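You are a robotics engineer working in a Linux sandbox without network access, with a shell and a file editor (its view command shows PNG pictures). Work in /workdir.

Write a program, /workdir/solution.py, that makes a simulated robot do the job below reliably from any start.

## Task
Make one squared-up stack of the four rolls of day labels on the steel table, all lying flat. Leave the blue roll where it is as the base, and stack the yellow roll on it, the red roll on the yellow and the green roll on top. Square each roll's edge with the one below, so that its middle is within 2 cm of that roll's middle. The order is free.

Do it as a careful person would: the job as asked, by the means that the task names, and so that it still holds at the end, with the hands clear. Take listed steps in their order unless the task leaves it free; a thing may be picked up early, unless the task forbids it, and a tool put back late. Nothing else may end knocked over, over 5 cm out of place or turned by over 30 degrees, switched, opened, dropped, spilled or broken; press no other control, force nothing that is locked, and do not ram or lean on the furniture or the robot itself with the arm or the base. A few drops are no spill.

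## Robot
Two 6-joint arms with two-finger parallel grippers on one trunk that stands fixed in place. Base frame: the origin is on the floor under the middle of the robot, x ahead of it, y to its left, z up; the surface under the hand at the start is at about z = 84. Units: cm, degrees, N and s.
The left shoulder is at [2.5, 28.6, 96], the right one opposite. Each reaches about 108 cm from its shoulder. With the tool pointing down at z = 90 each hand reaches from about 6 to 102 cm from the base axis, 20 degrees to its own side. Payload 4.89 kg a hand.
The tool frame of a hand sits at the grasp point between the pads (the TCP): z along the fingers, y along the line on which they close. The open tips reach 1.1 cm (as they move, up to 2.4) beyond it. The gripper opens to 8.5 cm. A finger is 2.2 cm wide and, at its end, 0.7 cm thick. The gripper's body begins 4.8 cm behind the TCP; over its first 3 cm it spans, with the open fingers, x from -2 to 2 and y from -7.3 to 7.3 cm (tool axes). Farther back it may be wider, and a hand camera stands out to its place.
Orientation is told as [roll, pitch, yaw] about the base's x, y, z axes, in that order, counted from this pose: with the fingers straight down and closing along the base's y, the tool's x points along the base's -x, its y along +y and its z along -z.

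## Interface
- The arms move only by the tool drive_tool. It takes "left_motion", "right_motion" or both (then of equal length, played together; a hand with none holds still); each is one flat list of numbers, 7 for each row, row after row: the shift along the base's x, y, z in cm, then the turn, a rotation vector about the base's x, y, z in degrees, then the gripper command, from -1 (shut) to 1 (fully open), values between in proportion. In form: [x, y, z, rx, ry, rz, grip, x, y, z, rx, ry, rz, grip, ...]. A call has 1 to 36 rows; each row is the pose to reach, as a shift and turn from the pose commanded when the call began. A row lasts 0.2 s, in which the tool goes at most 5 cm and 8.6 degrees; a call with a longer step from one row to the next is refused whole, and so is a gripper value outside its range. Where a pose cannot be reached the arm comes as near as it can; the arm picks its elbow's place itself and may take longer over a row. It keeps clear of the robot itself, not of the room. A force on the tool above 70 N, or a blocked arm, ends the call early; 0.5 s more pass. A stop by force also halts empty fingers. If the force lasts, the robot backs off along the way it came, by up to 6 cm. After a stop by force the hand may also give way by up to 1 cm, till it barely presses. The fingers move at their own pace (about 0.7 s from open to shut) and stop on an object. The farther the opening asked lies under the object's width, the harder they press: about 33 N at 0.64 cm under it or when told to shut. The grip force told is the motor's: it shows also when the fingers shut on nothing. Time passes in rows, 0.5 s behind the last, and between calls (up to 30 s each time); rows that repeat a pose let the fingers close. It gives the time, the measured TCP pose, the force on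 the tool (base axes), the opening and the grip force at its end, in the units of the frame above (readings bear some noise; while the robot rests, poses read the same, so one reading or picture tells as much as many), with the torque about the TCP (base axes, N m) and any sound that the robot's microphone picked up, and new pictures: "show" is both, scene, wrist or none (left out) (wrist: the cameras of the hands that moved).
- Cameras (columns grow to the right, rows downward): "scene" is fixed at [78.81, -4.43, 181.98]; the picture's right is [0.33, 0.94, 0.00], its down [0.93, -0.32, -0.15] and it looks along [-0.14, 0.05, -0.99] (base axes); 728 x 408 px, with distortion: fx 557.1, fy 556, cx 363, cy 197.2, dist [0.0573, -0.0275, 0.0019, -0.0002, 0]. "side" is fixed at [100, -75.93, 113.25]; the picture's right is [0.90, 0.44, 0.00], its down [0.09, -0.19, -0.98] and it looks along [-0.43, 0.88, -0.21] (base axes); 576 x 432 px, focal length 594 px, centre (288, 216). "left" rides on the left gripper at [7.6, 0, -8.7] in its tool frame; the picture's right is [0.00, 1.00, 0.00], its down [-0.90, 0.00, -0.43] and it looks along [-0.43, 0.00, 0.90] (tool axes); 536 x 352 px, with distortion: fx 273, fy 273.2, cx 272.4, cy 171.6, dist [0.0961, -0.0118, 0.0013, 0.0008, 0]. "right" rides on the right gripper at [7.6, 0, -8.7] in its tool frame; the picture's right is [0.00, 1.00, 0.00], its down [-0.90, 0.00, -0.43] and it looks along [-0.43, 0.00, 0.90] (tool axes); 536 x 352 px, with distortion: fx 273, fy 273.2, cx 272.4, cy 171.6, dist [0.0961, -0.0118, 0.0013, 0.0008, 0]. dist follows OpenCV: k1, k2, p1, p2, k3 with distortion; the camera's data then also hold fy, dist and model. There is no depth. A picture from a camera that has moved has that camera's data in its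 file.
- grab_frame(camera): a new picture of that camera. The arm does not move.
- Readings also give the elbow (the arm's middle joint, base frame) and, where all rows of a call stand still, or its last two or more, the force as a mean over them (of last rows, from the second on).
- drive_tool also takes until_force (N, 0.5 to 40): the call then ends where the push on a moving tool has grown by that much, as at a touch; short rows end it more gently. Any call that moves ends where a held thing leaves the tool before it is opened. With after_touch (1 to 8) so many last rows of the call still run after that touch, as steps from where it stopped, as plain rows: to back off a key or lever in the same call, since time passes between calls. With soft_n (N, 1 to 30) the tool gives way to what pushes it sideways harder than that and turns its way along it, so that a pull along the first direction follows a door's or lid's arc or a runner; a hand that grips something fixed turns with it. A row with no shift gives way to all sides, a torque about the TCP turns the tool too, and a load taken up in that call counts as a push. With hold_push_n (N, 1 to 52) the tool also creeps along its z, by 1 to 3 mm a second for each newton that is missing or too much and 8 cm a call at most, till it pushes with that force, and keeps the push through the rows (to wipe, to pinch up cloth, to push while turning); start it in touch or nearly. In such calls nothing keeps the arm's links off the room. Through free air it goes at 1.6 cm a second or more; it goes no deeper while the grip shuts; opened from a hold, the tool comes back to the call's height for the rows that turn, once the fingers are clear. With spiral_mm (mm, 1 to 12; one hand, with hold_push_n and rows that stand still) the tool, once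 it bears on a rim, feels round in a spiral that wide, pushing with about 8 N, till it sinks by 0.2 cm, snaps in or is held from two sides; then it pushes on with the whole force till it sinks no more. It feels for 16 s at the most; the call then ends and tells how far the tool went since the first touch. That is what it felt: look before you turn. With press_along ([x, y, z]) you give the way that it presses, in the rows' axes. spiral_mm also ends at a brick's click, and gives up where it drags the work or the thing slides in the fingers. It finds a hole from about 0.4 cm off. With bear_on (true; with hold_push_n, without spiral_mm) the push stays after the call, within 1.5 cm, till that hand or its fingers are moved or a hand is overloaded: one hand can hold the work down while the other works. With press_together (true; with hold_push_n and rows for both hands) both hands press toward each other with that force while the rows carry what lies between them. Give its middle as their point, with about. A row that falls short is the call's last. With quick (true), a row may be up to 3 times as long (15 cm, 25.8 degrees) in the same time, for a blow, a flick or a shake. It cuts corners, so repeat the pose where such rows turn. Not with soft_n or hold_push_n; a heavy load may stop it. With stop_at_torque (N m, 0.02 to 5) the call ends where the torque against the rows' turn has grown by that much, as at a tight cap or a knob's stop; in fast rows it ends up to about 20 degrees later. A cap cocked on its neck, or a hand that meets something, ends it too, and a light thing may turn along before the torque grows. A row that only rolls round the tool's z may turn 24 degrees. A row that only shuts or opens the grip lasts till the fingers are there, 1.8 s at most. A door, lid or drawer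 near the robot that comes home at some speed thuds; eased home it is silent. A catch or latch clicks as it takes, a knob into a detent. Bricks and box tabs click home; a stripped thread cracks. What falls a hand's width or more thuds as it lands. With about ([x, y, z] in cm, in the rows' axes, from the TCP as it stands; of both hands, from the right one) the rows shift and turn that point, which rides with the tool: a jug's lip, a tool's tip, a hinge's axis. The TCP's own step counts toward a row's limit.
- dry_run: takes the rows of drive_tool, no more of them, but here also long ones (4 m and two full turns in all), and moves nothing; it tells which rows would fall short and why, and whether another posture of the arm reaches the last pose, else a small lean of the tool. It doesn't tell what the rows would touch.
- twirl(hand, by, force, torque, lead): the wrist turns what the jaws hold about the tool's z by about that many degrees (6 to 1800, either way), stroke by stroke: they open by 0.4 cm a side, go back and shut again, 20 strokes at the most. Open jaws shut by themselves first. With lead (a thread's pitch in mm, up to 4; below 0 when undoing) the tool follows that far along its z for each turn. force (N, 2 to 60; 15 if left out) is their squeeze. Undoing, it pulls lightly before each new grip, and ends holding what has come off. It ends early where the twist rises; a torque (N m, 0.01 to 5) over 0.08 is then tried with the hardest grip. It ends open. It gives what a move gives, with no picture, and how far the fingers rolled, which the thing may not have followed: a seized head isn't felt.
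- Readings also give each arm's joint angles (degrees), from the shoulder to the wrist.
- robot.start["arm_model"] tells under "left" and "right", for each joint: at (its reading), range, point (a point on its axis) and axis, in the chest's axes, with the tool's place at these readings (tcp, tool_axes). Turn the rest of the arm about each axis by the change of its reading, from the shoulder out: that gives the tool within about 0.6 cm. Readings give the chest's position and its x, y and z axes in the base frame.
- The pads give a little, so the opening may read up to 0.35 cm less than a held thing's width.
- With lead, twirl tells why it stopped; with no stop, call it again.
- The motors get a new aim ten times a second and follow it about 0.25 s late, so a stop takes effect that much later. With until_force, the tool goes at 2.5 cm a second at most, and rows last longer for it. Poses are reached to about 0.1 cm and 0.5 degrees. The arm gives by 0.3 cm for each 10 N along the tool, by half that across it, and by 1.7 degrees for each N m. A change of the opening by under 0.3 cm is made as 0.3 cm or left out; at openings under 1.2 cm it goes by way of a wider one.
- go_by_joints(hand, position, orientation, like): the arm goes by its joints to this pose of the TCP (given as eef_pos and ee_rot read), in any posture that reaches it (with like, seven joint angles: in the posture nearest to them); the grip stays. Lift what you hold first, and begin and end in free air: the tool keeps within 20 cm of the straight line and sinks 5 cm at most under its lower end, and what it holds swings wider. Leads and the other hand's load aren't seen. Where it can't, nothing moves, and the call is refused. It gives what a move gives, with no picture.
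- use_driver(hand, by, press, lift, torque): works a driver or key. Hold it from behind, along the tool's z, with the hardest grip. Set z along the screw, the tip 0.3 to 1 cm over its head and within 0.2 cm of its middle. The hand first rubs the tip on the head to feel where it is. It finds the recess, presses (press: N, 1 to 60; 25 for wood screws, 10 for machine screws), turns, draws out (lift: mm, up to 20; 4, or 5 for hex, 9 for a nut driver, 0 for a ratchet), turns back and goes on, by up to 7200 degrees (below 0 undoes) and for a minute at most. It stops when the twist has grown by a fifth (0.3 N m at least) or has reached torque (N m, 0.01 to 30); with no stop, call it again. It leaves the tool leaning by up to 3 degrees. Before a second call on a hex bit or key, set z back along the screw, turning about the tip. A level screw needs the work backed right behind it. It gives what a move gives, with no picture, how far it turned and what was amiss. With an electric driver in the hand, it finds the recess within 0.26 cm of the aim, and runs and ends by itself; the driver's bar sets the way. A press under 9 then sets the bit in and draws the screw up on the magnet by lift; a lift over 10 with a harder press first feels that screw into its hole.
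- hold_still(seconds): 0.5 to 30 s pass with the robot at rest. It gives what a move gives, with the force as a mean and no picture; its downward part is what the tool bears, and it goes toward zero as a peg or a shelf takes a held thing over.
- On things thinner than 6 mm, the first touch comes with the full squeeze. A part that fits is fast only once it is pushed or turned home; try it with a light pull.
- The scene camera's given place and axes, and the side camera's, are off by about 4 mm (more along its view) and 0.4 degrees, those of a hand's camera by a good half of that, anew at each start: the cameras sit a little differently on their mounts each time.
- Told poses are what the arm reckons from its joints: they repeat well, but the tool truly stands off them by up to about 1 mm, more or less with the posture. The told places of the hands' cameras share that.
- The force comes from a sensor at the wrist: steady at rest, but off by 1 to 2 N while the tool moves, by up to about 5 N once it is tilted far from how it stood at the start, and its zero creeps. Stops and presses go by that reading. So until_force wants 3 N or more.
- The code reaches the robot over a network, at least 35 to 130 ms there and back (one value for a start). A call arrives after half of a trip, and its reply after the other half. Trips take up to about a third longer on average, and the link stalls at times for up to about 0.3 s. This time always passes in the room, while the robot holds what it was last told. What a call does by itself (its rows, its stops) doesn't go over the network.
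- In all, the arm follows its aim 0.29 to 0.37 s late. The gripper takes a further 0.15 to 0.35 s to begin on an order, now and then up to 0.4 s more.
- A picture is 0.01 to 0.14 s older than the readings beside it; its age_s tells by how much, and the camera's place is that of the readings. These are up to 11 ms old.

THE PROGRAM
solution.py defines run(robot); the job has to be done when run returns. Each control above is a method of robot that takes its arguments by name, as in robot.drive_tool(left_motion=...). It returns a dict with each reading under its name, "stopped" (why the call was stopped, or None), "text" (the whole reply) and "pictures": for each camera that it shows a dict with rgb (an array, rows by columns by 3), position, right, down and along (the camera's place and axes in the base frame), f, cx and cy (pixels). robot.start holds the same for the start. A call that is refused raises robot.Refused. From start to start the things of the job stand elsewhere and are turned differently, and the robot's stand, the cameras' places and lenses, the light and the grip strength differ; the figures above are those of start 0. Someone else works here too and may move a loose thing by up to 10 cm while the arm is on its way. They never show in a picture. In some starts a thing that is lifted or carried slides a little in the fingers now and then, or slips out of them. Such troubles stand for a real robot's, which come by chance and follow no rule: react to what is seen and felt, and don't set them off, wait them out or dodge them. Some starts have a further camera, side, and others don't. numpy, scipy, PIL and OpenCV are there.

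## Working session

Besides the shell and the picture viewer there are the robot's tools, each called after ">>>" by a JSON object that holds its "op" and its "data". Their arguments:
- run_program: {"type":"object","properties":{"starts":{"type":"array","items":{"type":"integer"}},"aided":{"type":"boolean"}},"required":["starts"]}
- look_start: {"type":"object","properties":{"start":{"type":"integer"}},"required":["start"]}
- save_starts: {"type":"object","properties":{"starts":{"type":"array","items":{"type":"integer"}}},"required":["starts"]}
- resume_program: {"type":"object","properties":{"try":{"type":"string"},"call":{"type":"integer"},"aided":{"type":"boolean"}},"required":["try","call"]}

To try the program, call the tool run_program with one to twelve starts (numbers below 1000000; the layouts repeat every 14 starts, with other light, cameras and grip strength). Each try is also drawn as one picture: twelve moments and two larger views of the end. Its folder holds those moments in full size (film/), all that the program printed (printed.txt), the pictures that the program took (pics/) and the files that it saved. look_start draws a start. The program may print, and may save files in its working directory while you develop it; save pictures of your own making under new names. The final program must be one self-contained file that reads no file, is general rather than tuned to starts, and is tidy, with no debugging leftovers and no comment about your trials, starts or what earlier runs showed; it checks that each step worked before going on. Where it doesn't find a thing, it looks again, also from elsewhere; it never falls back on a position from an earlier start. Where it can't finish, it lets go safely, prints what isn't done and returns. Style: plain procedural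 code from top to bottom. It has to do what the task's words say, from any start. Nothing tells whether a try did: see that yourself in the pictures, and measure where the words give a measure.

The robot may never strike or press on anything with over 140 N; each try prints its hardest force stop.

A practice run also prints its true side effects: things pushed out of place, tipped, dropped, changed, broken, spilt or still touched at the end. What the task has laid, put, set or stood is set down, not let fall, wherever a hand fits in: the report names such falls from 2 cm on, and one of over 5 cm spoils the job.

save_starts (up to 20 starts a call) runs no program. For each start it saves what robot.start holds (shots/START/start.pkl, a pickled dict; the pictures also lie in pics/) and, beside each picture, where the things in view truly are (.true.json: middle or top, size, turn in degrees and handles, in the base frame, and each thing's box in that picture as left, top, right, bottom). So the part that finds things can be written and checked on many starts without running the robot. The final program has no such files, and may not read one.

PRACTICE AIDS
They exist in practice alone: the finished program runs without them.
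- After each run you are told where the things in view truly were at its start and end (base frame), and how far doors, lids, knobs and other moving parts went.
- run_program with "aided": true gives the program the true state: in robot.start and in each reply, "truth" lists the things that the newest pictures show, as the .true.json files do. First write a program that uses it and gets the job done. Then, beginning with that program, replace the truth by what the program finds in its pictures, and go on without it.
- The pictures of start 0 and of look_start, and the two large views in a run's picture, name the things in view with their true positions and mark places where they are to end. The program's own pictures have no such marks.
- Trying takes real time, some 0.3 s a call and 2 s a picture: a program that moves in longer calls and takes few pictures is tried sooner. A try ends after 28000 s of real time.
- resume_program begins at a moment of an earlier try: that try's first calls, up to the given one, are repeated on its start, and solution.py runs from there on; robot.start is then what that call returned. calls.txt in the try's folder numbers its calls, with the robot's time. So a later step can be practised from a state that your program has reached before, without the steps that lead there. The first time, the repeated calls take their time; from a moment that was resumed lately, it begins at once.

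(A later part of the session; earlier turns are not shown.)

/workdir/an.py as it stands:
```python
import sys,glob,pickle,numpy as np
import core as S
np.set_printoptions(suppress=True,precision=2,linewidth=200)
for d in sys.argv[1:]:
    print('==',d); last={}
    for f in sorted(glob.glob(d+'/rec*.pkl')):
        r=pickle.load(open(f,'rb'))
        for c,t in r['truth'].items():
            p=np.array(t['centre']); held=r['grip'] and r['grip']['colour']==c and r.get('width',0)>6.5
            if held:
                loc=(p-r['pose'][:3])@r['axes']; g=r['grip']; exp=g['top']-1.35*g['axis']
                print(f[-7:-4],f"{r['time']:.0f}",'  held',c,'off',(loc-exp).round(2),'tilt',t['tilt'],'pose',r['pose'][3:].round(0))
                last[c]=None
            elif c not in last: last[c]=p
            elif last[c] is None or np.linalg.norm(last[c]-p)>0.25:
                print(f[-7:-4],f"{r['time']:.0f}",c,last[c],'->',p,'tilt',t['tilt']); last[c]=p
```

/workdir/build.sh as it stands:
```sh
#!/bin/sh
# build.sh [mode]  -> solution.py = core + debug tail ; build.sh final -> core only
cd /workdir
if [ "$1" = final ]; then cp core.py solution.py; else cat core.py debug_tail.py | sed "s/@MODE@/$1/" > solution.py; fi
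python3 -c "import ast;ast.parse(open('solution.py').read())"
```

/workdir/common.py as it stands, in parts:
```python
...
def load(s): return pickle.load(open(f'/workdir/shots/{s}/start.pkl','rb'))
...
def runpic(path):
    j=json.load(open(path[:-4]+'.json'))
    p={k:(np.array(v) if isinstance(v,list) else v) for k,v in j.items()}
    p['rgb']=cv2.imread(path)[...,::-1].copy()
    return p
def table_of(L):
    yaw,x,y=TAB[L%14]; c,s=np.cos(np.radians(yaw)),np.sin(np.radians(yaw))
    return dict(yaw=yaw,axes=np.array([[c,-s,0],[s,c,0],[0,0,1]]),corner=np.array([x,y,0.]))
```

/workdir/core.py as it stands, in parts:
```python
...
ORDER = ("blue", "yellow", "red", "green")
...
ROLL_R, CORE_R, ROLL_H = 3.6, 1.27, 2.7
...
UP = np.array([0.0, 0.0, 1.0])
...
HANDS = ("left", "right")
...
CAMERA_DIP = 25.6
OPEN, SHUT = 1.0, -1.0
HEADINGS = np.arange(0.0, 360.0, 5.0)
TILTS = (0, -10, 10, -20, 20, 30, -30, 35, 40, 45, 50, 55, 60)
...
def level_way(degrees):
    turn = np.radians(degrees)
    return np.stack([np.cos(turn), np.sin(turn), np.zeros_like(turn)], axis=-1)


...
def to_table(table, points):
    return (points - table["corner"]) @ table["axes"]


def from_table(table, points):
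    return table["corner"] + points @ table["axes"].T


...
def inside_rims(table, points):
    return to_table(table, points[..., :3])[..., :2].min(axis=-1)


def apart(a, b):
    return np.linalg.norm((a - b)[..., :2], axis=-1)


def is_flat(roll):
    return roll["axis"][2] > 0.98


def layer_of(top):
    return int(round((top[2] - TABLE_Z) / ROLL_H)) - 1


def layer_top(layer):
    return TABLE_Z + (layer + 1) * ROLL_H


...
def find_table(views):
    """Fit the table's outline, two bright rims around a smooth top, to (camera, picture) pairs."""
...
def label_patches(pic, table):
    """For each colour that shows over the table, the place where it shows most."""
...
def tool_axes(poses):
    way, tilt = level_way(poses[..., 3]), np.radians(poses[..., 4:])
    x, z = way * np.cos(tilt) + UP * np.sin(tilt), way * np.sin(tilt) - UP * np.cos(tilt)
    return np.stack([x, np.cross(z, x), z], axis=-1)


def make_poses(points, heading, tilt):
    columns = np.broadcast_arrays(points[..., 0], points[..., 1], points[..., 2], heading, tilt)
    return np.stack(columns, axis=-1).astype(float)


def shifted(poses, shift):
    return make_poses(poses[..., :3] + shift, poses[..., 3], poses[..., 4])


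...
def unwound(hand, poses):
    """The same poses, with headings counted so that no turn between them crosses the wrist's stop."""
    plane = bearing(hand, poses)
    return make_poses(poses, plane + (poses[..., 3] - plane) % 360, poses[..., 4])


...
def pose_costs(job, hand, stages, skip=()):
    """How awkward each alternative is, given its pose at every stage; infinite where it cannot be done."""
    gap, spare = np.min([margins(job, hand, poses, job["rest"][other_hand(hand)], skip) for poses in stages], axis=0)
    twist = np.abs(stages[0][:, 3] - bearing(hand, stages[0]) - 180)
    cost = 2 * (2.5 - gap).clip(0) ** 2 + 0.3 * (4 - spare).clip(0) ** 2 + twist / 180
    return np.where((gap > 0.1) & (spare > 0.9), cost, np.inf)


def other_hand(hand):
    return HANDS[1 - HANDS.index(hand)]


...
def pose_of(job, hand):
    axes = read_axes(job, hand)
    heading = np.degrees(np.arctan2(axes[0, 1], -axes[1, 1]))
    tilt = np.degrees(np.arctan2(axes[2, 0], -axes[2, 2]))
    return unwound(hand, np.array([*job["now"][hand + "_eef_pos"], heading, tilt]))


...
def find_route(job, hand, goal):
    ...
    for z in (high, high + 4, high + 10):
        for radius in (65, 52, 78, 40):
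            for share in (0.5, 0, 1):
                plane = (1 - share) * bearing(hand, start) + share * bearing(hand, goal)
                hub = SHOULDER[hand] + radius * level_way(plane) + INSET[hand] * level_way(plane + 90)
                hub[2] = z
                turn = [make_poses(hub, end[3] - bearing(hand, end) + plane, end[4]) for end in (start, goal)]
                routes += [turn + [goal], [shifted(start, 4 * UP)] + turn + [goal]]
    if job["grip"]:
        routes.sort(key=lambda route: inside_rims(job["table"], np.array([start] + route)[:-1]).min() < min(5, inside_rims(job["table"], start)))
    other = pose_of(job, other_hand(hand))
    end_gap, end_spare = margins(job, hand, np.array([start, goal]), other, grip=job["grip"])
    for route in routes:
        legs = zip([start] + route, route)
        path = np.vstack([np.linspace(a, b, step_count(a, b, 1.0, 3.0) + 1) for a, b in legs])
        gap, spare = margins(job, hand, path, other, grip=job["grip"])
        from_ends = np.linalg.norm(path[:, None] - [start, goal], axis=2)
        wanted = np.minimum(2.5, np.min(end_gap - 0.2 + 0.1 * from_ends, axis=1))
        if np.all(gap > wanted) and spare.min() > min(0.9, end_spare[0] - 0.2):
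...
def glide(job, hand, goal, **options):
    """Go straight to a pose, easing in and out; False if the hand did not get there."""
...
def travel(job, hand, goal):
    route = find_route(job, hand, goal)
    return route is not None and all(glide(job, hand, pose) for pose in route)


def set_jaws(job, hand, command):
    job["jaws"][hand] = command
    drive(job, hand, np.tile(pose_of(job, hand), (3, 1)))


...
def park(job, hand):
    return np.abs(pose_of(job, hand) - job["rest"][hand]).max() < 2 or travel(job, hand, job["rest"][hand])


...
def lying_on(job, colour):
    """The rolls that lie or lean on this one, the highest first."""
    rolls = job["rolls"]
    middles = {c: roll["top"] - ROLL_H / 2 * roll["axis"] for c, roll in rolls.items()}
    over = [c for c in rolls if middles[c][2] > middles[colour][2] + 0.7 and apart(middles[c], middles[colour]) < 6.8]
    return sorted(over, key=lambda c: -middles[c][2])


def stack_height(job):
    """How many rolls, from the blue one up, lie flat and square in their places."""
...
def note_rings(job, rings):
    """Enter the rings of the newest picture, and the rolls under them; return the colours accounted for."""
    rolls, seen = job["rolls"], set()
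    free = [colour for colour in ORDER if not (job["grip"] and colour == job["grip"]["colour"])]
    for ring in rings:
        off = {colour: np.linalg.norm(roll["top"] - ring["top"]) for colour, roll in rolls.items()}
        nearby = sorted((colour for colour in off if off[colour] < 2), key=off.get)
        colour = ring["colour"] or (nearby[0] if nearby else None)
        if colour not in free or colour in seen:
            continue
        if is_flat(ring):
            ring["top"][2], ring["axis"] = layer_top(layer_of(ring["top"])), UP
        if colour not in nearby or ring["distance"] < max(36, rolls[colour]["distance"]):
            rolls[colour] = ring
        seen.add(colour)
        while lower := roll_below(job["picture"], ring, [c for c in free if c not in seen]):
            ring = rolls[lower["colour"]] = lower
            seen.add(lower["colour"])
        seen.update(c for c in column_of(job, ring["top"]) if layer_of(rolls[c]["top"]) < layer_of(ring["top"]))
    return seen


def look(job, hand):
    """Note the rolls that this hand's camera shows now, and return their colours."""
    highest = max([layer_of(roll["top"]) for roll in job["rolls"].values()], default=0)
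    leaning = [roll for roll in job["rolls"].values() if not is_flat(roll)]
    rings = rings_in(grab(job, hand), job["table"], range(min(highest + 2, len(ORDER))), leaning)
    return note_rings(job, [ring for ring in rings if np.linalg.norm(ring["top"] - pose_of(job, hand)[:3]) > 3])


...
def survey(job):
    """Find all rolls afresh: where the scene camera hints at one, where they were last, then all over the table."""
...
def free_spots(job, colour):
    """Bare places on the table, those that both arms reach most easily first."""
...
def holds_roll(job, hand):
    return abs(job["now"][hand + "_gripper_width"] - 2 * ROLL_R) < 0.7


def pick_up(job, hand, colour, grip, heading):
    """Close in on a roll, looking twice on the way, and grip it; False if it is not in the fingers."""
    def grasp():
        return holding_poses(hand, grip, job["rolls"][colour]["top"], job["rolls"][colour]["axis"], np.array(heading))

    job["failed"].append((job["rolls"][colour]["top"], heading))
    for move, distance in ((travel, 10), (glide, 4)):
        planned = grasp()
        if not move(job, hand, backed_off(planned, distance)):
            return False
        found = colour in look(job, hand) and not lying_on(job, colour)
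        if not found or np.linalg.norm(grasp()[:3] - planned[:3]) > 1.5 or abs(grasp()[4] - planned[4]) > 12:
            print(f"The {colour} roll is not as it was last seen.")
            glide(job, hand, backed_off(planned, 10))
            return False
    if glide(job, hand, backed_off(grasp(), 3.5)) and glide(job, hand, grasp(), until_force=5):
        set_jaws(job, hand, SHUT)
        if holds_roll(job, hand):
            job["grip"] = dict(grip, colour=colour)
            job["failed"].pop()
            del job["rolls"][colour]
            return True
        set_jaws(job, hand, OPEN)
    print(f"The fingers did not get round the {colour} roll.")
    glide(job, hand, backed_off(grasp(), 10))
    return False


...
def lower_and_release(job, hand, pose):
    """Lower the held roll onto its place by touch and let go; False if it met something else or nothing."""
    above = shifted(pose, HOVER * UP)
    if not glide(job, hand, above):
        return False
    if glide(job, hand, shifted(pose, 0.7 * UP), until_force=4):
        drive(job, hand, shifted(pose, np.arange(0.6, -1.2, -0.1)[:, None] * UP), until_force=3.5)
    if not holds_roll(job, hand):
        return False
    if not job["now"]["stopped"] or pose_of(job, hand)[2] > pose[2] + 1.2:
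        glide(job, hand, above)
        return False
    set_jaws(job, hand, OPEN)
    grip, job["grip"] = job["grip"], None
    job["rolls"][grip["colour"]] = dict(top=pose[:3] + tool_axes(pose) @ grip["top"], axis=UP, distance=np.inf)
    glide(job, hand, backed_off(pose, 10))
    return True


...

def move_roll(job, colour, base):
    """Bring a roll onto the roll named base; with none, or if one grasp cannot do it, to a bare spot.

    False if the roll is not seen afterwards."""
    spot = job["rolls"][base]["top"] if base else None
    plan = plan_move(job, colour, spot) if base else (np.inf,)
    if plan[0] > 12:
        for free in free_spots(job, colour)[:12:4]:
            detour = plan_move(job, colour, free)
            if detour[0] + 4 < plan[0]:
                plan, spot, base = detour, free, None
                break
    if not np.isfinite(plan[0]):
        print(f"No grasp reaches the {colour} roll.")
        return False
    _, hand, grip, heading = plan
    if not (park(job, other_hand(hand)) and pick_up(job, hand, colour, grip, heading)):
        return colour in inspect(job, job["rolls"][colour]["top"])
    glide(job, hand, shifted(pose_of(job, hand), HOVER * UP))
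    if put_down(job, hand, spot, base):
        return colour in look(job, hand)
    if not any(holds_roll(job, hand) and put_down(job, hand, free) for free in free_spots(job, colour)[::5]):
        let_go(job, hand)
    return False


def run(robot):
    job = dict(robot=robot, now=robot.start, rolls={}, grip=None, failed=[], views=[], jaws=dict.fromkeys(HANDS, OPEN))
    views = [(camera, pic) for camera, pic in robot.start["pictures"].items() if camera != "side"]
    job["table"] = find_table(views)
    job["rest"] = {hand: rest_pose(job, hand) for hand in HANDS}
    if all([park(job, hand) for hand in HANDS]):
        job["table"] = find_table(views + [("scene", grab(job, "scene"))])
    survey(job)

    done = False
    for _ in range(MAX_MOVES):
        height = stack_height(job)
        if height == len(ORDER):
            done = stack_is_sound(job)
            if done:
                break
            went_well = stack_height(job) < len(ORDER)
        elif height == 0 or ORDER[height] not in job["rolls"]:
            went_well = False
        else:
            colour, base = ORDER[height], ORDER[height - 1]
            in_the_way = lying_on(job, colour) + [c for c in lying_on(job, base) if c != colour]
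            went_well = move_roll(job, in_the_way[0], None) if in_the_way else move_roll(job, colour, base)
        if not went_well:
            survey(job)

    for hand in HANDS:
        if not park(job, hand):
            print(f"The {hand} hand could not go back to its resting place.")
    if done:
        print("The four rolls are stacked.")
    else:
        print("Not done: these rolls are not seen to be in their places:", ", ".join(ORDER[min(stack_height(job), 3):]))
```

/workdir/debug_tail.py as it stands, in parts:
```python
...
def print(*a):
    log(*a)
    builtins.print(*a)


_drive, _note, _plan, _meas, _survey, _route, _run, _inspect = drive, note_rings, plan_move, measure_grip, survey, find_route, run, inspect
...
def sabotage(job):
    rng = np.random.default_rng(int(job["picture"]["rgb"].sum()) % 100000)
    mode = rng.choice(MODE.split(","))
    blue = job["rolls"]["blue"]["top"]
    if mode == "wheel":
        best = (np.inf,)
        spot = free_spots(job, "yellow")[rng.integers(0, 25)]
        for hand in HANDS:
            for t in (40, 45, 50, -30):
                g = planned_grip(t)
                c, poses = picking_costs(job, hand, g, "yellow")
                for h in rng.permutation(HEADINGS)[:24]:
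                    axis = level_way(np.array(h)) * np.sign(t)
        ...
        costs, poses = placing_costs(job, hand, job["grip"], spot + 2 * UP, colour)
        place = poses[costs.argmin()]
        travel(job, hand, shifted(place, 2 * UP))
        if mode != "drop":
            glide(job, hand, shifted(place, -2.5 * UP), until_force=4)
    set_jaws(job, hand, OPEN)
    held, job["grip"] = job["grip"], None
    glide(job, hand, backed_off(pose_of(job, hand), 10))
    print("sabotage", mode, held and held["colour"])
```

```bash
cd /workdir && grep -v "^  *[0-9.]* \(left\|right\) to" runs/008_start15/log.txt | sed -n '/^sabotage/,$p' | head -24 | cut -c1-220; echo; grep -v "^  *[0-9.]* \(left\|right\) to" runs/008_start24/log.txt | sed -n '/^sabotage/,$p' | head -52 | cut -c1-170; python3 - <<'E'
import pickle,cv2,numpy as np,glob
ims=[]
for f in ['runs/008_start15/rec012.pkl','runs/008_start15/rec013.pkl','runs/008_start24/rec012.pkl','runs/008_start24/rec013.pkl']:
    r=pickle.load(open(f,'rb')); ims.append(cv2.resize(r['pic']['rgb'][...,::-1],(536,352)))
cv2.imwrite('pics/o.png',np.vstack([np.hstack(ims[:2]),np.hstack(ims[2:])]))
E
```

```text
sabotage lean yellow
SURVEY [ -2.81 -79.17   0.  ] -45.5
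 PIC 9 scene {'yellow': [35.0, -50.6, 87.1, 33], 'blue': [39.0, -47.0, 85.3], 'red': [65.6, -27.3, 85.3], 'green': [58.2, -73.5, 85.3]}
 PIC 10 right {'yellow': [35.0, -50.6, 87.1, 33], 'blue': [39.0, -47.0, 85.3], 'red': [65.6, -27.3, 85.3], 'green': [58.2, -73.5, 85.3]}
   ring red [ 65.53 -27.41  86.53]  q 2.72 d 32
   seen ['red'] height 1
 PIC 11 right {'yellow': [35.0, -50.6, 87.1, 33], 'blue': [39.0, -47.0, 85.3], 'red': [65.6, -27.3, 85.3], 'green': [58.2, -73.5, 85.3]}
   ring green [ 58.   -73.47  86.57]  q 2.75 d 32
   seen ['green'] height 1
 PIC 12 right {'yellow': [35.0, -50.6, 87.1, 33], 'blue': [39.0, -47.0, 85.3], 'red': [65.6, -27.3, 85.3], 'green': [58.2, -73.5, 85.3]}
   ring None [ 34.55 -50.88  87.81] [-0.59 -0.46  0.67] q 2.74 d 26
   seen [] height 1
   seen [] height 1
   seen [] height 1
 PIC 13 right {'yellow': [35.0, -50.6, 87.1, 33], 'blue': [39.0, -47.0, 85.3], 'red': [65.6, -27.3, 85.3], 'green': [58.2, -73.5, 85.3]}
   seen [] height 1
 PIC 14 right {'yellow': [35.0, -50.6, 87.1, 33], 'blue': [39.0, -47.0, 85.3], 'red': [65.6, -27.3, 85.3], 'green': [58.2, -73.5, 85.3]}
   seen [] height 1
   seen [] height 1
 PIC 15 right {'yellow': [35.0, -50.6, 87.1, 33], 'blue': [39.0, -47.0, 85.3], 'red': [65.6, -27.3, 85.3], 'green': [58.2, -73.5, 85.3]}
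   ring blue [ 38.75 -47.05  86.45]  q 2.49 d 36
   seen ['blue'] height 1
   seen [] height 1
   seen [] height 1

sabotage lean yellow
SURVEY [ 53.5 -48.5   0. ] 0.0
 PIC 8 scene {'yellow': [59.4, 1.9, 88.6, 10], 'blue': [64.4, 4.4, 85.3], 'red': [80.5, 43.0, 85.3], 'green': [82.7, 16.5, 85.3]}
 PIC 9 left {'yellow': [59.4, 1.9, 88.6, 10], 'blue': [64.4, 4.4, 85.3], 'red': [80.5, 43.0, 85.3], 'green': [82.7, 16.5, 85.3]}
   ring red [80.76 42.73 86.43]  q 2.72 d 33
   ring green [82.9  16.25 86.5 ]  q 2.06 d 41
   seen ['green', 'red'] height 1
 PIC 10 left {'yellow': [59.4, 1.9, 88.6, 10], 'blue': [64.4, 4.4, 85.3], 'red': [80.5, 43.0, 85.3], 'green': [82.7, 16.5, 85.3]}
   ring yellow [59.4   1.51 89.71]  q 2.82 d 30
   ring blue [64.2   4.02 86.47]  q 2.36 d 30
   seen ['blue', 'yellow'] height 1
SURVEYED {'red': (array([80.76, 42.73, 86.7 ]), np.float64(1.0)), 'green': (array([82.85, 16.28, 86.7 ]), np.float64(1.0)), 'blue': (array([64.2 ,  4.02, 86.7 ]), np.floa
plan yellow [64.2   4.02 86.7 ] 0.5 right 0 195.0
 PIC 11 right {'yellow': [59.4, 1.9, 88.6, 10], 'blue': [64.4, 4.4, 85.3], 'red': [80.5, 43.0, 85.3], 'green': [82.7, 16.5, 85.3]}
   ring yellow [59.57  1.84 90.15]  q 2.73 d 19
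   ring None [64.38  4.29 86.81]  q 2.20 d 25
   seen ['blue', 'yellow'] height 1
 PIC 12 right {'yellow': [59.4, 1.9, 88.6, 10], 'blue': [64.4, 4.4, 85.3], 'red': [80.5, 43.0, 85.3], 'green': [82.7, 16.5, 85.3]}
   seen [] height 1
The yellow roll is not as it was last seen.
 PIC 13 right {'yellow': [59.4, 1.9, 88.6, 10], 'blue': [64.4, 4.4, 85.3], 'red': [80.5, 43.0, 85.3], 'green': [82.7, 16.5, 85.3]}
   ring yellow [59.55  1.65 90.1 ]  q 2.57 d 31
   ring blue [64.35  4.17 86.77]  q 2.03 d 36
   seen ['blue', 'yellow'] height 1
   seen [] height 1
   seen [] height 1
plan yellow [64.38  4.29 86.7 ] 2.3 right 0 210.0
 PIC 14 right {'yellow': [59.4, 1.9, 88.6, 10], 'blue': [64.4, 4.4, 85.3], 'red': [80.5, 43.0, 85.3], 'green': [82.7, 16.5, 85.3]}
   ring yellow [59.56  1.83 90.16]  q 2.78 d 19
   ring None [64.38  4.3  86.78]  q 2.27 d 24
   seen ['blue', 'yellow'] height 1
 PIC 15 right {'yellow': [59.4, 1.9, 88.6, 10], 'blue': [64.4, 4.4, 85.3], 'red': [80.5, 43.0, 85.3], 'green': [82.7, 16.5, 85.3]}
   seen [] height 1
The yellow roll is not as it was last seen.
 PIC 16 right {'yellow': [59.4, 1.9, 88.6, 10], 'blue': [64.4, 4.4, 85.3], 'red': [80.5, 43.0, 85.3], 'green': [82.7, 16.5, 85.3]}
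   ring yellow [59.65  1.74 90.1 ]  q 2.83 d 31
   ring blue [64.45  4.16 86.87]  q 2.44 d 32
   seen ['blue', 'yellow'] height 1
   seen [] height 1
plan yellow [64.45  4.16 86.7 ] 2.7 left -20 180.0
 PIC 17 left {'yellow': [59.4, 1.9, 88.6, 10], 'blue': [64.4, 4.4, 85.3], 'red': [80.5, 43.0, 85.3], 'green': [82.7, 16.5, 85.3]}
   ring yellow [59.85  1.73 89.7 ]  q 2.53 d 19
   seen ['yellow'] height 1
 PIC 18 left {'yellow': [59.4, 1.9, 88.6, 10], 'blue': [64.4, 4.4, 85.3], 'red': [80.5, 43.0, 85.3], 'green': [82.7, 16.5, 85.3]}
   ring yellow [59.86  1.75 89.72]  q 2.41 d 14
   seen ['yellow'] height 1
 PIC 19 left {'yellow': [67.9, 2.9, 92.6, 10], 'blue': [64.4, 4.4, 85.3], 'red': [80.5, 43.0, 85.3], 'green': [82.7, 16.5, 85.3]}
   ring None [64.63  4.13 86.42]  q 2.80 d 14
   ring green [82.89 16.16 86.38]  q 2.01 d 29
   seen ['blue', 'green'] height 1
   grip [-0.27 -0.1  -0.2 ] 9.7
 PIC 20 left {'yellow': [67.8, 3.0, 92.3], 'blue': [64.4, 4.4, 85.3], 'red': [80.5, 43.0, 85.3], 'green': [82.7, 16.5, 85.3]}
```

View /workdir/pics/o.png

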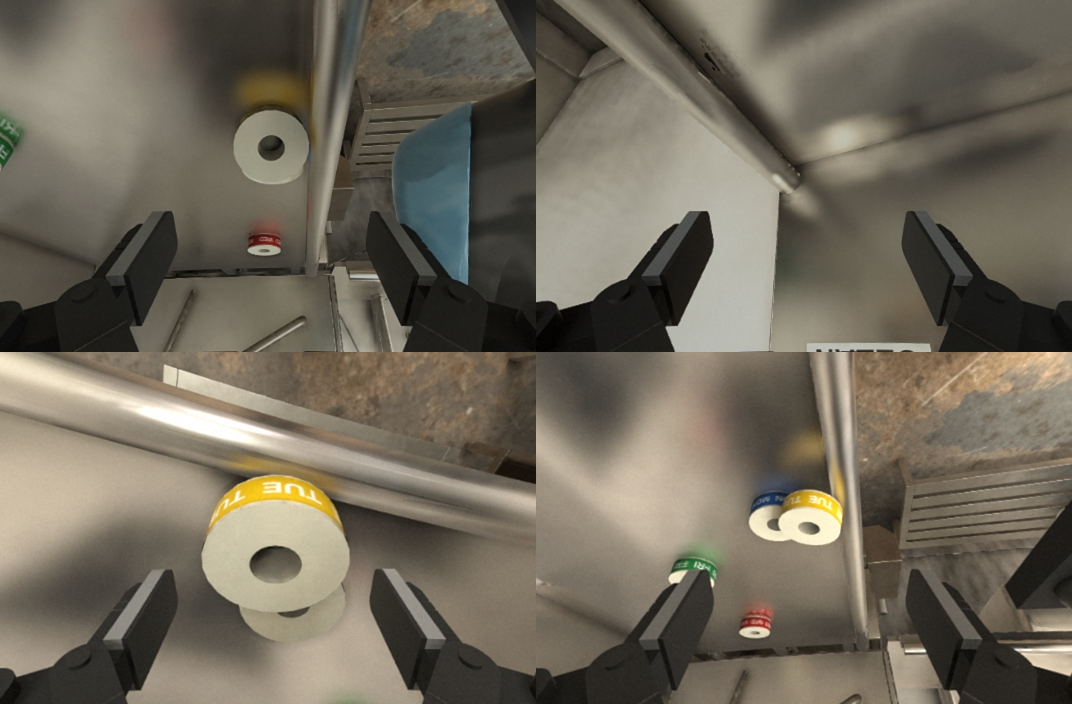

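```bash
cd /workdir && python3 an.py runs/008_start* | grep -v "held\|None ->" ; cat > t6.py <<'E'
import sys,glob,pickle,time,numpy as np,core as S
from common import *
np.set_printoptions(suppress=True,precision=1,linewidth=200)
for d in sys.argv[1:]:
    s=int(d.split('start')[-1]); T=table_of(s)
    views=[(c,runpic(f'{d}/pics/000_{c}.png')) for c in ('scene','left','right')]
    r=pickle.load(open(d+'/rec001.pkl','rb')); assert r['camera']=='scene'
    out=[]
    t0=time.process_time()
    for v in (views,views+[('scene',r['pic'])],views[1:]+[('scene',r['pic'])]):
        t=S.find_table(v)
        pts=S.from_table(T,np.array([[0,20,0],[0,90,0],[15,0,0],[45,0,0.]]))
        e=S.to_table(t,pts); out.append(np.array([e[0,0],e[1,0],e[2,1],e[3,1]]))
    print(s,*out,round((time.process_time()-t0)/3,1))
E
python3 t6.py runs/007_start* runs/008_start*
```

```text
== runs/008_start14
008 71 yellow [ 63.8 -27.5  85.3] -> [ 85.1 -15.8  86.9] tilt 29
== runs/008_start15
009 95 yellow [ 25.1 -70.6  85.3] -> [ 35.  -50.6  87.1] tilt 33
== runs/008_start21
009 93 yellow [ 80.4 -47.8  85.3] -> [87.5 14.1 86.9] tilt 30
== runs/008_start23
008 69 yellow [ 69.1 -33.3  85.3] -> [97.  12.7 87.6] tilt 90
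== runs/008_start24
008 65 yellow [ 81.4 -24.1  85.3] -> [59.4  1.9 88.6] tilt 10
== runs/008_start25
007 63 yellow [ 79.1 -40.1  85.3] -> [ 71.8 -11.5  87.6] tilt 90
10 [ 0.   0.  -0.7 -0.7] [ 0.   0.  -0.7 -0.7] [ 0.   0.  -0.7 -0.7] 4.0
11 [ 0.3 -0.3  0.9  1.2] [ 0.3 -0.3  0.9  1.2] [ 0.3 -0.3  0.9  1.2] 4.1
12 [-0.3 -0.3  0.5  0.5] [-0.3 -0.3  0.5  0.5] [-0.3 -0.3  0.5  0.5] 4.9
13 [0.5 0.5 0.3 0.3] [0.5 0.5 0.3 0.3] [0.5 0.5 0.3 0.3] 4.2
7 [1.  1.  0.3 0.3] [1.  1.  0.8 0.8] [1.  1.  0.8 0.8] 3.8
8 [ 0.5  0.5 -0.7 -0.7] [ 0.5  0.5 -0.7 -0.7] [ 0.5  0.5 -0.7 -0.7] 5.2
9 [ 0.2  0.8 -0.9 -1.1] [ 1.   1.  -1.2 -1.2] [ 1.   1.  -1.2 -1.2] 3.9
14 [ 0.   0.  -0.2 -0.2] [-0.5 -0.5 -0.2 -0.2] [ 0.   0.  -0.2 -0.2] 3.7
15 [ 0.7  0.1 -0.4 -0.2] [ 0.7  0.1 -0.4 -0.2] [ 0.7  0.1 -0.4 -0.2] 3.9
21 [ 0.   0.  -0.2 -0.2] [ 0.   0.  -0.2 -0.2] [ 0.   0.  -0.2 -0.2] 4.0
23 [0.  0.  0.8 0.8] [0.  0.  0.8 0.8] [0.  0.  0.8 0.8] 3.9
24 [ 1.   1.  -0.2 -0.2] [ 1.5  1.5 -0.2 -0.2] [ 1.   1.  -0.2 -0.2] 3.6
25 [ 0.5  0.5 -0.2 -0.2] [ 0.5  0.5 -0.2 -0.2] [ 0.5  0.5 -0.2 -0.2] 3.6
```

```bash
cd /workdir && python3 - <<'E'
s=open('core.py').read()
def rep(a,b):
    global s
    assert s.count(a)==1,(s.count(a),a); s=s.replace(a,b)
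rep('return roll["axis"][2] > 0.98\n','return roll["axis"][2] > 0.99\n')
rep('''        if is_flat(ring):
            ring["top"][2], ring["axis"] = layer_top(layer_of(ring["top"])), UP
''','''        if is_flat(ring) and abs(ring["top"][2] - layer_top(layer_of(ring["top"]))) < 0.6:
            ring["top"][2], ring["axis"] = layer_top(layer_of(ring["top"])), UP
''')
rep('''    return note_rings(job, [ring for ring in rings if np.linalg.norm(ring["top"] - pose_of(job, hand)[:3]) > 3])''',
'''    if job["grip"]:
        rings = [ring for ring in rings if np.linalg.norm(ring["top"] - pose_of(job, hand)[:3]) > 3]
    return note_rings(job, rings)''')
rep('''        found = colour in look(job, hand) and not lying_on(job, colour)
        if not found or''','''        ready = colour in look(job, hand) and not lying_on(job, colour) and ORDER.index(colour) >= stack_height(job)
        if not ready or''')
rep('''    if not glide(job, hand, above):
        return False
    if glide(job, hand, shifted(pose, 0.7 * UP), until_force=4):''','''    if not (glide(job, hand, above) and holds_roll(job, hand)):
        return False
    if glide(job, hand, shifted(pose, 0.7 * UP), until_force=4) and holds_roll(job, hand):''')
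rep('''def move_roll(job''','''def drag_clear(job, colour):
    """Press the fingertips on a roll that no grasp reaches and draw it toward open table."""
    roll = job["rolls"][colour]
    crown = roll["top"] - ROLL_H / 2 * roll["axis"] + UP / max(2 * roll["axis"][2] / ROLL_H, apart(roll["axis"], 0) / ROLL_R)
    ends = crown + 7 * level_way(HEADINGS)
    room = [apart(ends, other["top"]) - ROLL_R for other in job["rolls"].values() if other is not roll]
    room = np.min(room + [inside_rims(job["table"], ends)], axis=0).clip(max=10)
    pull = ends[np.argmax(room - 0.2 * apart(ends, free_spots(job, colour)[0]))] - crown
    choices = []
    for hand in HANDS:
        for tilt in TILTS:
            poses = make_poses(crown, HEADINGS, tilt)
            poses = unwound(hand, shifted(poses, -TIP * tool_axes(poses)[..., 2]))
            stages = [poses, shifted(poses, 3 * UP), shifted(poses, pull), shifted(poses, pull + 5 * UP)]
            costs = pose_costs(job, hand, stages, [colour]) + abs(tilt) / 10
            choices.append((costs.min(), hand, poses[costs.argmin()]))
    cost, hand, pose = min(choices, key=lambda choice: choice[0])
    if not (np.isfinite(cost) and park(job, other_hand(hand)) and travel(job, hand, shifted(pose, 3 * UP))):
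        print(f"No hand reaches the {colour} roll.")
        return
    set_jaws(job, hand, NARROW)
    glide(job, hand, shifted(pose, -UP), until_force=4)
    if job["now"]["stopped"]:
        glide(job, hand, shifted(pose_of(job, hand), pull), hold_push_n=8, press_along=[0, 0, -1])
    glide(job, hand, shifted(pose_of(job, hand), 5 * UP))
    set_jaws(job, hand, OPEN)


def move_roll(job''')
rep('''    if not np.isfinite(plan[0]):
        print(f"No grasp reaches the {colour} roll.")
        return False
''','''    if plan[0] > 28:
        job["dead ends"] += 1
        drag_clear(job, colour)
        return False
''')
rep('OPEN, SHUT = 1.0, -1.0\n','OPEN, NARROW, SHUT = 1.0, -0.62, -1.0\nTIP = 2.3\n')
rep('''    job = dict(robot=robot, now=robot.start, rolls={}, grip=None, failed=[], views=[], jaws=dict.fromkeys(HANDS, OPEN))
''','''    job = dict(robot=robot, now=robot.start, rolls={}, grip=None, failed=[], views=[], dead_ends=0, jaws=dict.fromkeys(HANDS, OPEN))
''')
s=s.replace('job["dead ends"]','job["dead_ends"]')
rep('''            went_well = False
''','''            job["dead_ends"] += 2
            went_well = False
''')
rep('''        if not went_well:
            survey(job)
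''','''        if job["dead_ends"] > 5:
            break
        if not went_well:
            survey(job)
''')
open('core.py','w').write(s)

d=open('debug_tail.py').read()
d=d.replace('''    if mode == "wheel":''','''    if mode == "drag":
        for c in ("yellow", "red", "green"):
            before = job["rolls"][c]["top"]
            drag_clear(job, c)
            _survey(job)
            print("dragged", c, before, job["rolls"][c]["top"])
        return
    if mode in ("wheel", "wheeldrag"):''')
d=d.replace('''    print("sabotage", mode, held and held["colour"])''','''    print("sabotage", mode, held and held["colour"])
    if mode.endswith("drag"):
        _survey(job)
        before = job["rolls"]["yellow"]
        drag_clear(job, "yellow")
        _survey(job)
        print("dragged", before["top"], before["axis"], job["rolls"]["yellow"]["top"], job["rolls"]["yellow"]["axis"])''')
open('debug_tail.py','w').write(d)
E
./build.sh drag,wheeldrag,leandrag
```

```text
(no output)
```

>>> {"op": "run_program", "data": {"starts": [15,16,17,19,20,22], "aided": true}}

```text
start 15: the program ran to its end; ended at 426 s after 144 calls; force stops 0; side effects: none; picture: runs/009_start15/film.png
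truly, at the start (base frame, cm): tuesday label roll middle [25.1, -70.6, 85.3], turned 25.0 degrees; monday label roll middle [39.0, -47.0, 85.3], turned 138.0 degrees; wednesday label roll middle [65.6, -27.3, 85.3], turned 157.0 degrees; friday label roll middle [58.2, -73.5, 85.3], turned 1.0 degrees
truly, at the end (base frame, cm): tuesday label roll middle [39.0, -47.1, 88.0], turned 30.0 degrees; monday label roll middle [39.0, -47.0, 85.3], turned 138.0 degrees; wednesday label roll middle [38.9, -47.2, 90.7], turned 156.0 degrees; friday label roll middle [39.0, -47.2, 93.4], turned 1.0 degrees
dragged yellow [ 24.93 -70.57  86.7 ] [ 30.25 -66.27  86.7 ]
dragged red [ 65.51 -27.38  86.7 ] [ 60.95 -32.74  86.7 ]
dragged green [ 57.99 -73.51  86.7 ] [ 57.51 -66.6   86.7 ]
The four rolls are stacked.

start 16: the program ran to its end; ended at 821 s after 278 calls; force stops 0; side effects: label roll tipped; picture: runs/009_start16/film.png
truly, at the start (base frame, cm): tuesday label roll middle [76.5, -32.1, 85.3], turned -110.0 degrees; monday label roll middle [97.9, -12.1, 85.3], turned -114.0 degrees; wednesday label roll middle [70.9, 12.6, 85.3], turned 32.0 degrees; friday label roll middle [90.3, -36.6, 85.3], turned 134.0 degrees
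truly, at the end (base frame, cm): tuesday label roll middle [97.9, -12.1, 88.0], turned -96.0 degrees; monday label roll middle [97.9, -12.1, 85.3], turned -114.0 degrees; wednesday label roll middle [97.9, -12.1, 90.7], turned 35.0 degrees; friday label roll middle [104.0, -17.0, 87.6], turned 89.0 degrees
truly, parts that move: dishwasher lift door slides from 0 (shut) to 440 (open) mm: 0 at the start, 0 to 0 on the way, 0 at the end
sabotage leandrag yellow
dragged [ 76.02 -31.95  86.7 ] [0. 0. 1.] [ 73.6  -25.63  86.7 ] [0. 0. 1.]
The red roll slipped out of the fingers.
The red roll slipped out of the fingers.
The green roll slipped out of the fingers.
Not done: these rolls are not seen to be in their places: green

start 17: the program ran to its end; ended at 332 s after 126 calls; force stops 0; side effects: none; picture: runs/009_start17/film.png
truly, at the start (base frame, cm): tuesday label roll middle [92.5, -38.0, 85.3], turned -150.0 degrees; monday label roll middle [100.1, 11.5, 85.3], turned -54.0 degrees; wednesday label roll middle [85.0, 12.9, 85.3], turned 77.0 degrees; friday label roll middle [101.0, -13.1, 85.3], turned -149.0 degrees
truly, at the end (base frame, cm): tuesday label roll middle [100.8, 11.3, 88.0], turned -151.0 degrees; monday label roll middle [100.8, 11.2, 85.3], turned -56.0 degrees; wednesday label roll middle [100.8, 11.3, 90.7], turned 112.0 degrees; friday label roll middle [100.7, 11.3, 93.4], turned -13.0 degrees
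sabotage leandrag yellow
dragged [93.21 13.55 87.99] [-0.43  0.15  0.89] [93.21 13.55 87.99] [-0.43  0.15  0.89]
The four rolls are stacked.

start 19: the program ran to its end; ended at 410 s after 151 calls; force stops 0; side effects: none; picture: runs/009_start19/film.png
truly, at the start (base frame, cm): tuesday label roll middle [83.0, -41.3, 85.3], turned -153.0 degrees; monday label roll middle [89.2, -29.1, 85.3], turned -150.0 degrees; wednesday label roll middle [62.2, 10.4, 85.3], turned 25.0 degrees; friday label roll middle [103.3, 4.2, 85.3], turned 118.0 degrees
truly, at the end (base frame, cm): tuesday label roll middle [89.2, -29.1, 88.0], turned -158.0 degrees; monday label roll middle [89.2, -29.1, 85.3], turned -150.0 degrees; wednesday label roll middle [89.3, -29.2, 90.7], turned 25.0 degrees; friday label roll middle [89.3, -29.2, 93.4], turned 22.0 degrees
sabotage wheeldrag yellow
dragged [ 80.8  -34.36  86.7 ] [0. 0. 1.] [ 75.1  -30.42  86.7 ] [0. 0. 1.]
The green roll slipped out of the fingers.
The four rolls are stacked.

start 20: the program crashed; ended at 230 s after 74 calls; force stops 0; side effects: label roll tipped; picture: runs/009_start20/film.png
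truly, at the start (base frame, cm): tuesday label roll middle [70.2, -30.9, 85.3], turned 174.0 degrees; monday label roll middle [87.7, 11.7, 85.3], turned 90.0 degrees; wednesday label roll middle [80.2, 1.8, 85.3], turned -86.0 degrees; friday label roll middle [97.2, 14.6, 85.3], turned 180.0 degrees
truly, at the end (base frame, cm): tuesday label roll middle [93.1, -21.8, 87.6], turned 4.0 degrees; monday label roll middle [87.7, 11.7, 85.3], turned 90.0 degrees; wednesday label roll middle [80.2, 1.8, 85.3], turned -86.0 degrees; friday label roll middle [97.2, 14.6, 85.3], turned 180.0 degrees
truly, parts that move: dishwasher lift door slides from 0 (shut) to 440 (open) mm: 0 at the start, 0 to 0 on the way, 0 at the end
sabotage wheeldrag yellow
Traceback (most recent call last):
  File "solution.py", line 884, in run
    survey(job)
    ~~~~~~^^^^^
  File "solution.py", line 989, in survey
    sabotage(job)
    ~~~~~~~~^^^^^
  File "solution.py", line 1059, in sabotage
    before = job["rolls"]["yellow"]
             ~~~~~~~~~~~~^^^^^^^^^^
KeyError: 'yellow'

start 22: the program ran to its end; ended at 284 s after 120 calls; force stops 0; side effects: none; picture: runs/009_start22/film.png
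truly, at the start (base frame, cm): tuesday label roll middle [82.8, -42.4, 85.3], turned -30.0 degrees; monday label roll middle [76.9, 12.5, 85.3], turned 43.0 degrees; wednesday label roll middle [96.2, 27.3, 85.3], turned 91.0 degrees; friday label roll middle [93.3, 4.6, 85.3], turned 166.0 degrees; dishwasher lift door middle [65.5, 75.5, 112.1], slid to 0.0 (shut 0.0, open 44.0)
truly, at the end (base frame, cm): tuesday label roll middle [77.0, 12.6, 88.0], turned -34.0 degrees; monday label roll middle [77.0, 12.5, 85.3], turned 43.0 degrees; wednesday label roll middle [77.1, 12.5, 90.7], turned 93.0 degrees; friday label roll middle [77.1, 12.5, 93.4], turned 151.0 degrees
truly, parts that move: dishwasher lift door slides from 0 (shut) to 440 (open) mm: 0 at the start, 0 to 0 on the way, 0 at the end
sabotage leandrag yellow
dragged [74.21  6.23 88.02] [-0.24 -0.4   0.88] [73.95  5.72 87.92] [-0.22 -0.35  0.91]
The green roll slipped out of the fingers.
The four rolls are stacked.
```

```bash
cd /workdir; grep -v "^  *[0-9.]* \(left\|right\) to" runs/009_start16/log.txt | sed -n '/green roll slipped/,$p' | grep -v "seen \[\]" | head -40 | sed "s/'yellow'.*'green'/'green'/" | cut -c1-150; echo; grep -v "^  *[0-9.]* \(left\|right\) to" runs/009_start20/log.txt | sed -n '/^sabotage/,$p' | grep -v "seen \[\]" | head -24 | cut -c1-100; grep -B3 -A2 hold_push runs/009_start17/log.txt runs/009_start22/log.txt runs/009_start16/log.txt| cut -c25-260
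```

```text
The green roll slipped out of the fingers.
SURVEY [ 55. -49.   0.] 0.0
 PIC 39 scene {'green': [104.0, -17.0, 87.6, 90]}
 PIC 40 right {'green': [104.0, -17.0, 87.6, 90]}
   ring red [ 97.37 -12.1   92.16]  q 2.67 d 29
   seen ['blue', 'red', 'yellow'] height 3
 PIC 41 right {'green': [104.0, -17.0, 87.6, 90]}
   ring red [ 97.45 -12.02  92.08]  q 2.67 d 24
   seen ['blue', 'red', 'yellow'] height 3
 PIC 42 right {'green': [104.0, -17.0, 87.6, 90]}
   ring red [ 97.59 -12.43  92.12]  q 2.72 d 32
   seen ['blue', 'red', 'yellow'] height 3
 PIC 43 right {'green': [104.0, -17.0, 87.6, 90]}
 PIC 44 right {'green': [104.0, -17.0, 87.6, 90]}
   ring red [ 97.38 -12.06  92.05]  q 1.92 d 36
   seen ['blue', 'red', 'yellow'] height 3
 PIC 45 left {'green': [104.0, -17.0, 87.6, 90]}
   ring red [ 92.83 -10.51  92.78]  q 2.33 d 52
   seen ['blue', 'red', 'yellow'] height 2
 PIC 46 left {'green': [104.0, -17.0, 87.6, 90]}
   ring red [ 97.84 -12.12  91.82]  q 2.65 d 31
   seen ['blue', 'red', 'yellow'] height 3
 PIC 47 left {'green': [104.0, -17.0, 87.6, 90]}
 PIC 48 left {'green': [104.0, -17.0, 87.6, 90]}
 PIC 49 left {'green': [104.0, -17.0, 87.6, 90]}
 PIC 50 left {'green': [104.0, -17.0, 87.6, 90]}
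 PIC 51 right {'green': [104.0, -17.0, 87.6, 90]}
   ring red [ 97.43 -12.04  92.11]  q 2.67 d 24
   seen ['blue', 'red', 'yellow'] height 3
 PIC 52 right {'green': [104.0, -17.0, 87.6, 90]}
 PIC 53 right {'green': [104.0, -17.0, 87.6, 90]}
 PIC 54 right {'green': [104.0, -17.0, 87.6, 90]}
 PIC 55 right {'green': [104.0, -17.0, 87.6, 90]}
   ring red [ 97.53 -12.25  92.12]  q 2.67 d 26
   seen ['blue', 'red', 'yellow'] height 3
 PIC 56 right {'green': [104.0, -17.0, 87.6, 90]}
 PIC 57 right {'green': [104.0, -17.0, 87.6, 90]}
 PIC 58 right {'green': [104.0, -17.0, 87.6, 90]}
 PIC 59 left {'green': [104.0, -17.0, 87.6, 90]}
SURVEYED {'blue': (array([ 97.53, -12.25,  86.7 ]), np.float64(1.0)), 'yellow': (array([ 97.53, -12.25,  89.4 ]), np.float64(1.0)), 'red': (array([ 97

sabotage wheeldrag yellow
 PIC 7 scene {'yellow': [93.1, -21.8, 87.6, 90], 'blue': [87.7, 11.7, 85.3], 'red': [80.2, 1.8, 85.3
 PIC 8 left {'yellow': [93.1, -21.8, 87.6, 90], 'blue': [87.7, 11.7, 85.3], 'red': [80.2, 1.8, 85.3]
   ring blue [87.79 11.38 86.46]  q 2.83 d 26
   ring green [97.14 14.28 86.54]  q 2.78 d 32
   ring red [80.27  1.52 86.52]  q 2.49 d 27
   seen ['blue', 'green', 'red'] height 1
 PIC 9 left {'yellow': [93.1, -21.8, 87.6, 90], 'blue': [87.7, 11.7, 85.3], 'red': [80.2, 1.8, 85.3]
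 PIC 10 right {'yellow': [93.1, -21.8, 87.6, 90], 'blue': [87.7, 11.7, 85.3], 'red': [80.2, 1.8, 85.
 PIC 11 right {'yellow': [93.1, -21.8, 87.6, 90], 'blue': [87.7, 11.7, 85.3], 'red': [80.2, 1.8, 85.
   ring red [80.09  1.73 86.63]  q 2.37 d 43
   seen ['red'] height 1
   ring red [80.12  1.83 86.57]  q 2.22 d 43
   seen ['red'] height 1
 PIC 12 right {'yellow': [93.1, -21.8, 87.6, 90], 'blue': [87.7, 11.7, 85.3], 'red': [80.2, 1.8, 85.
 PIC 13 right {'yellow': [93.1, -21.8, 87.6, 90], 'blue': [87.7, 11.7, 85.3], 'red': [80.2, 1.8, 85.
 PIC 14 right {'yellow': [93.1, -21.8, 87.6, 90], 'blue': [87.7, 11.7, 85.3], 'red': [80.2, 1.8, 85.
 PIC 15 left {'yellow': [93.1, -21.8, 87.6, 90], 'blue': [87.7, 11.7, 85.3], 'red': [80.2, 1.8, 85.3
   ring red [80.16  1.46 86.44]  q 2.73 d 40
   ring blue [87.25 11.29 86.56]  q 2.72 d 46
   seen ['blue', 'red'] height 1
 PIC 16 left {'yellow': [93.1, -21.8, 87.6, 90], 'blue': [87.7, 11.7, 85.3], 'red': [80.2, 1.8, 85.3
   ring green [97.27 14.25 86.43]  q 2.34 d 32
   ring blue [87.78 11.38 86.45]  q 2.11 d 25
-    86.1 left to [ 93.4  13.5  93.6 165.  -10. ] err [-0.03  0.02  0.1   0.05  0.1 ] F [0.1, 0.2, 0.1] w 8.51   
-    88.1 left to [ 93.4  13.5  93.7 165.1  -9.9] err [-0.01  0.03 -0.06  0.05  0.3 ] F [0.3, 0.4, 0.4] w 1.61   
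-    90.4 left to [ 93.4  13.5  89.6 165.  -10. ] err [ 0.04 -0.01  1.1   0.08 -0.1 ] F [0.7, 0.5, -0.3] w 1.61 {'until_force': 4} stopped in row 4 (left hand): the force on the tool changed by as much 
:    92.1 left to [ 92.8  20.4  90.7 165.1 -10.1] err [ 0.04  0.02 -1.62  0.1  -0.  ] F [0.5, 0.0, 0.2] w 1.61 {'hold_push_n': 8, 'press_along': [0, 0, -1]}  
-    93.7 left to [ 92.9  20.4  94.  165.2 -10.1] err [-0.04  0.    0.03 -0.1   0.  ] F [0.3, 0.3, -0.2] w 1.61   
-    95.7 left to [ 92.8  20.4  94.1 165.1 -10.1] err [-0.01  0.   -0.09  0.04 -0.3 ] F [0.6, 0.3, -0.1] w 8.49   

-    95.8 right to [ 74.5   6.8  93.7 205.    0. ] err [-0.02 -0.02  0.06 -0.1   0.2 ] F [-0.3, -0.5, -0.8] w 8.51   
-    97.8 right to [ 74.5   6.8  93.7 204.9   0.2] err [ 0.    0.04  0.   -0.1  -0.1 ] F [-0.5, -0.1, -0.2] w 1.58   
-    99.7 right to [ 74.5   6.8  89.7 205.    0. ] err [-0.05  0.04  2.02 -0.2   0.1 ] F [-0.3, -0.3, 0.3] w 1.58 {'until_force': 4} stopped in row 3 (right hand): the force on the tool changed by as muc 
:   101.4 right to [ 70.5   1.1  91.7 204.8   0.1] err [ 0.09 -0.04 -1.64  0.5   0.1 ] F [-0.5, -0.4, 0.0] w 1.58 {'hold_push_n': 8, 'press_along': [0, 0, -1]}  
-   103.0 right to [ 70.6   1.   95.  205.3   0.2] err [-0.02 -0.02  0.02  0.   -0.1 ] F [0.2, -0.4, -0.9] w 1.58   
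-   104.9 right to [ 70.5   1.   95.  205.3   0.1] err [-0.02  0.03 -0.01 -0.    0.1 ] F [0.2, 0.4, 0.0] w 8.48   

-    93.5 right to [ 76. -32.  92. 175.   0.] err [-0.    0.06  0.03 -0.2  -0.3 ] F [0.0, -0.4, 0.7] w 8.53   
-    95.5 right to [ 76.  -31.9  92.  174.8  -0.3] err [ 0.03 -0.06 -0.02  0.    0.2 ] F [0.6, 0.0, 0.4] w 1.63   
-    97.7 right to [ 76. -32.  88. 175.   0.] err [ 0.05  0.02  1.11 -0.2  -0.1 ] F [0.0, -0.1, 2.2] w 1.63 {'until_force': 4} stopped in row 4 (right hand): the force on the tool changed by as muc 
:    99.5 right to [ 73.7 -25.4  89.1 174.8  -0.1] err [ 0.03 -0.12 -0.02 -0.   -0.  ] F [1.6, -2.2, 6.9] w 1.67 {'hold_push_n': 8, 'press_along': [0, 0, -1]}  
-   101.0 right to [ 73.7 -25.5  94.1 174.8  -0.1] err [-0.13  0.13 -0.28  0.    0.  ] F [0.0, -0.1, 0.1] w 1.63   
-   103.1 right to [ 73.6 -25.3  93.8 174.8  -0.1] err [ 0.   -0.01  0.01  0.    0.3 ] F [0.2, -0.2, 0.7] w 8.53   
```

```bash
cd /workdir && python3 - <<'E'
import pickle,cv2,numpy as np,glob
ims=[]
for f in ['runs/009_start16/rec039.pkl','runs/009_start16/rec040.pkl','runs/009_start16/rec041.pkl','runs/009_start20/rec007.pkl','runs/009_start20/rec009.pkl','runs/009_start20/rec010.pkl']:
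    r=pickle.load(open(f,'rb')); ims.append(cv2.resize(r['pic']['rgb'][...,::-1],(440,289),interpolation=cv2.INTER_AREA))
cv2.imwrite('pics/o.png',np.vstack([np.hstack(ims[:3]),np.hstack(ims[3:])]))
import core as S
np.set_printoptions(suppress=True,precision=1)
for f in ['runs/009_start16/rec039.pkl','runs/009_start20/rec007.pkl']:
    r=pickle.load(open(f,'rb')); print(S.label_patches(r['pic'],r['table']))
E
```

```text
{'green': array([104.5, -17.2,  87.6])}
{'yellow': array([ 93.5, -22. ,  87.6]), 'green': array([ 84.5, -52. ,  87.6])}
```

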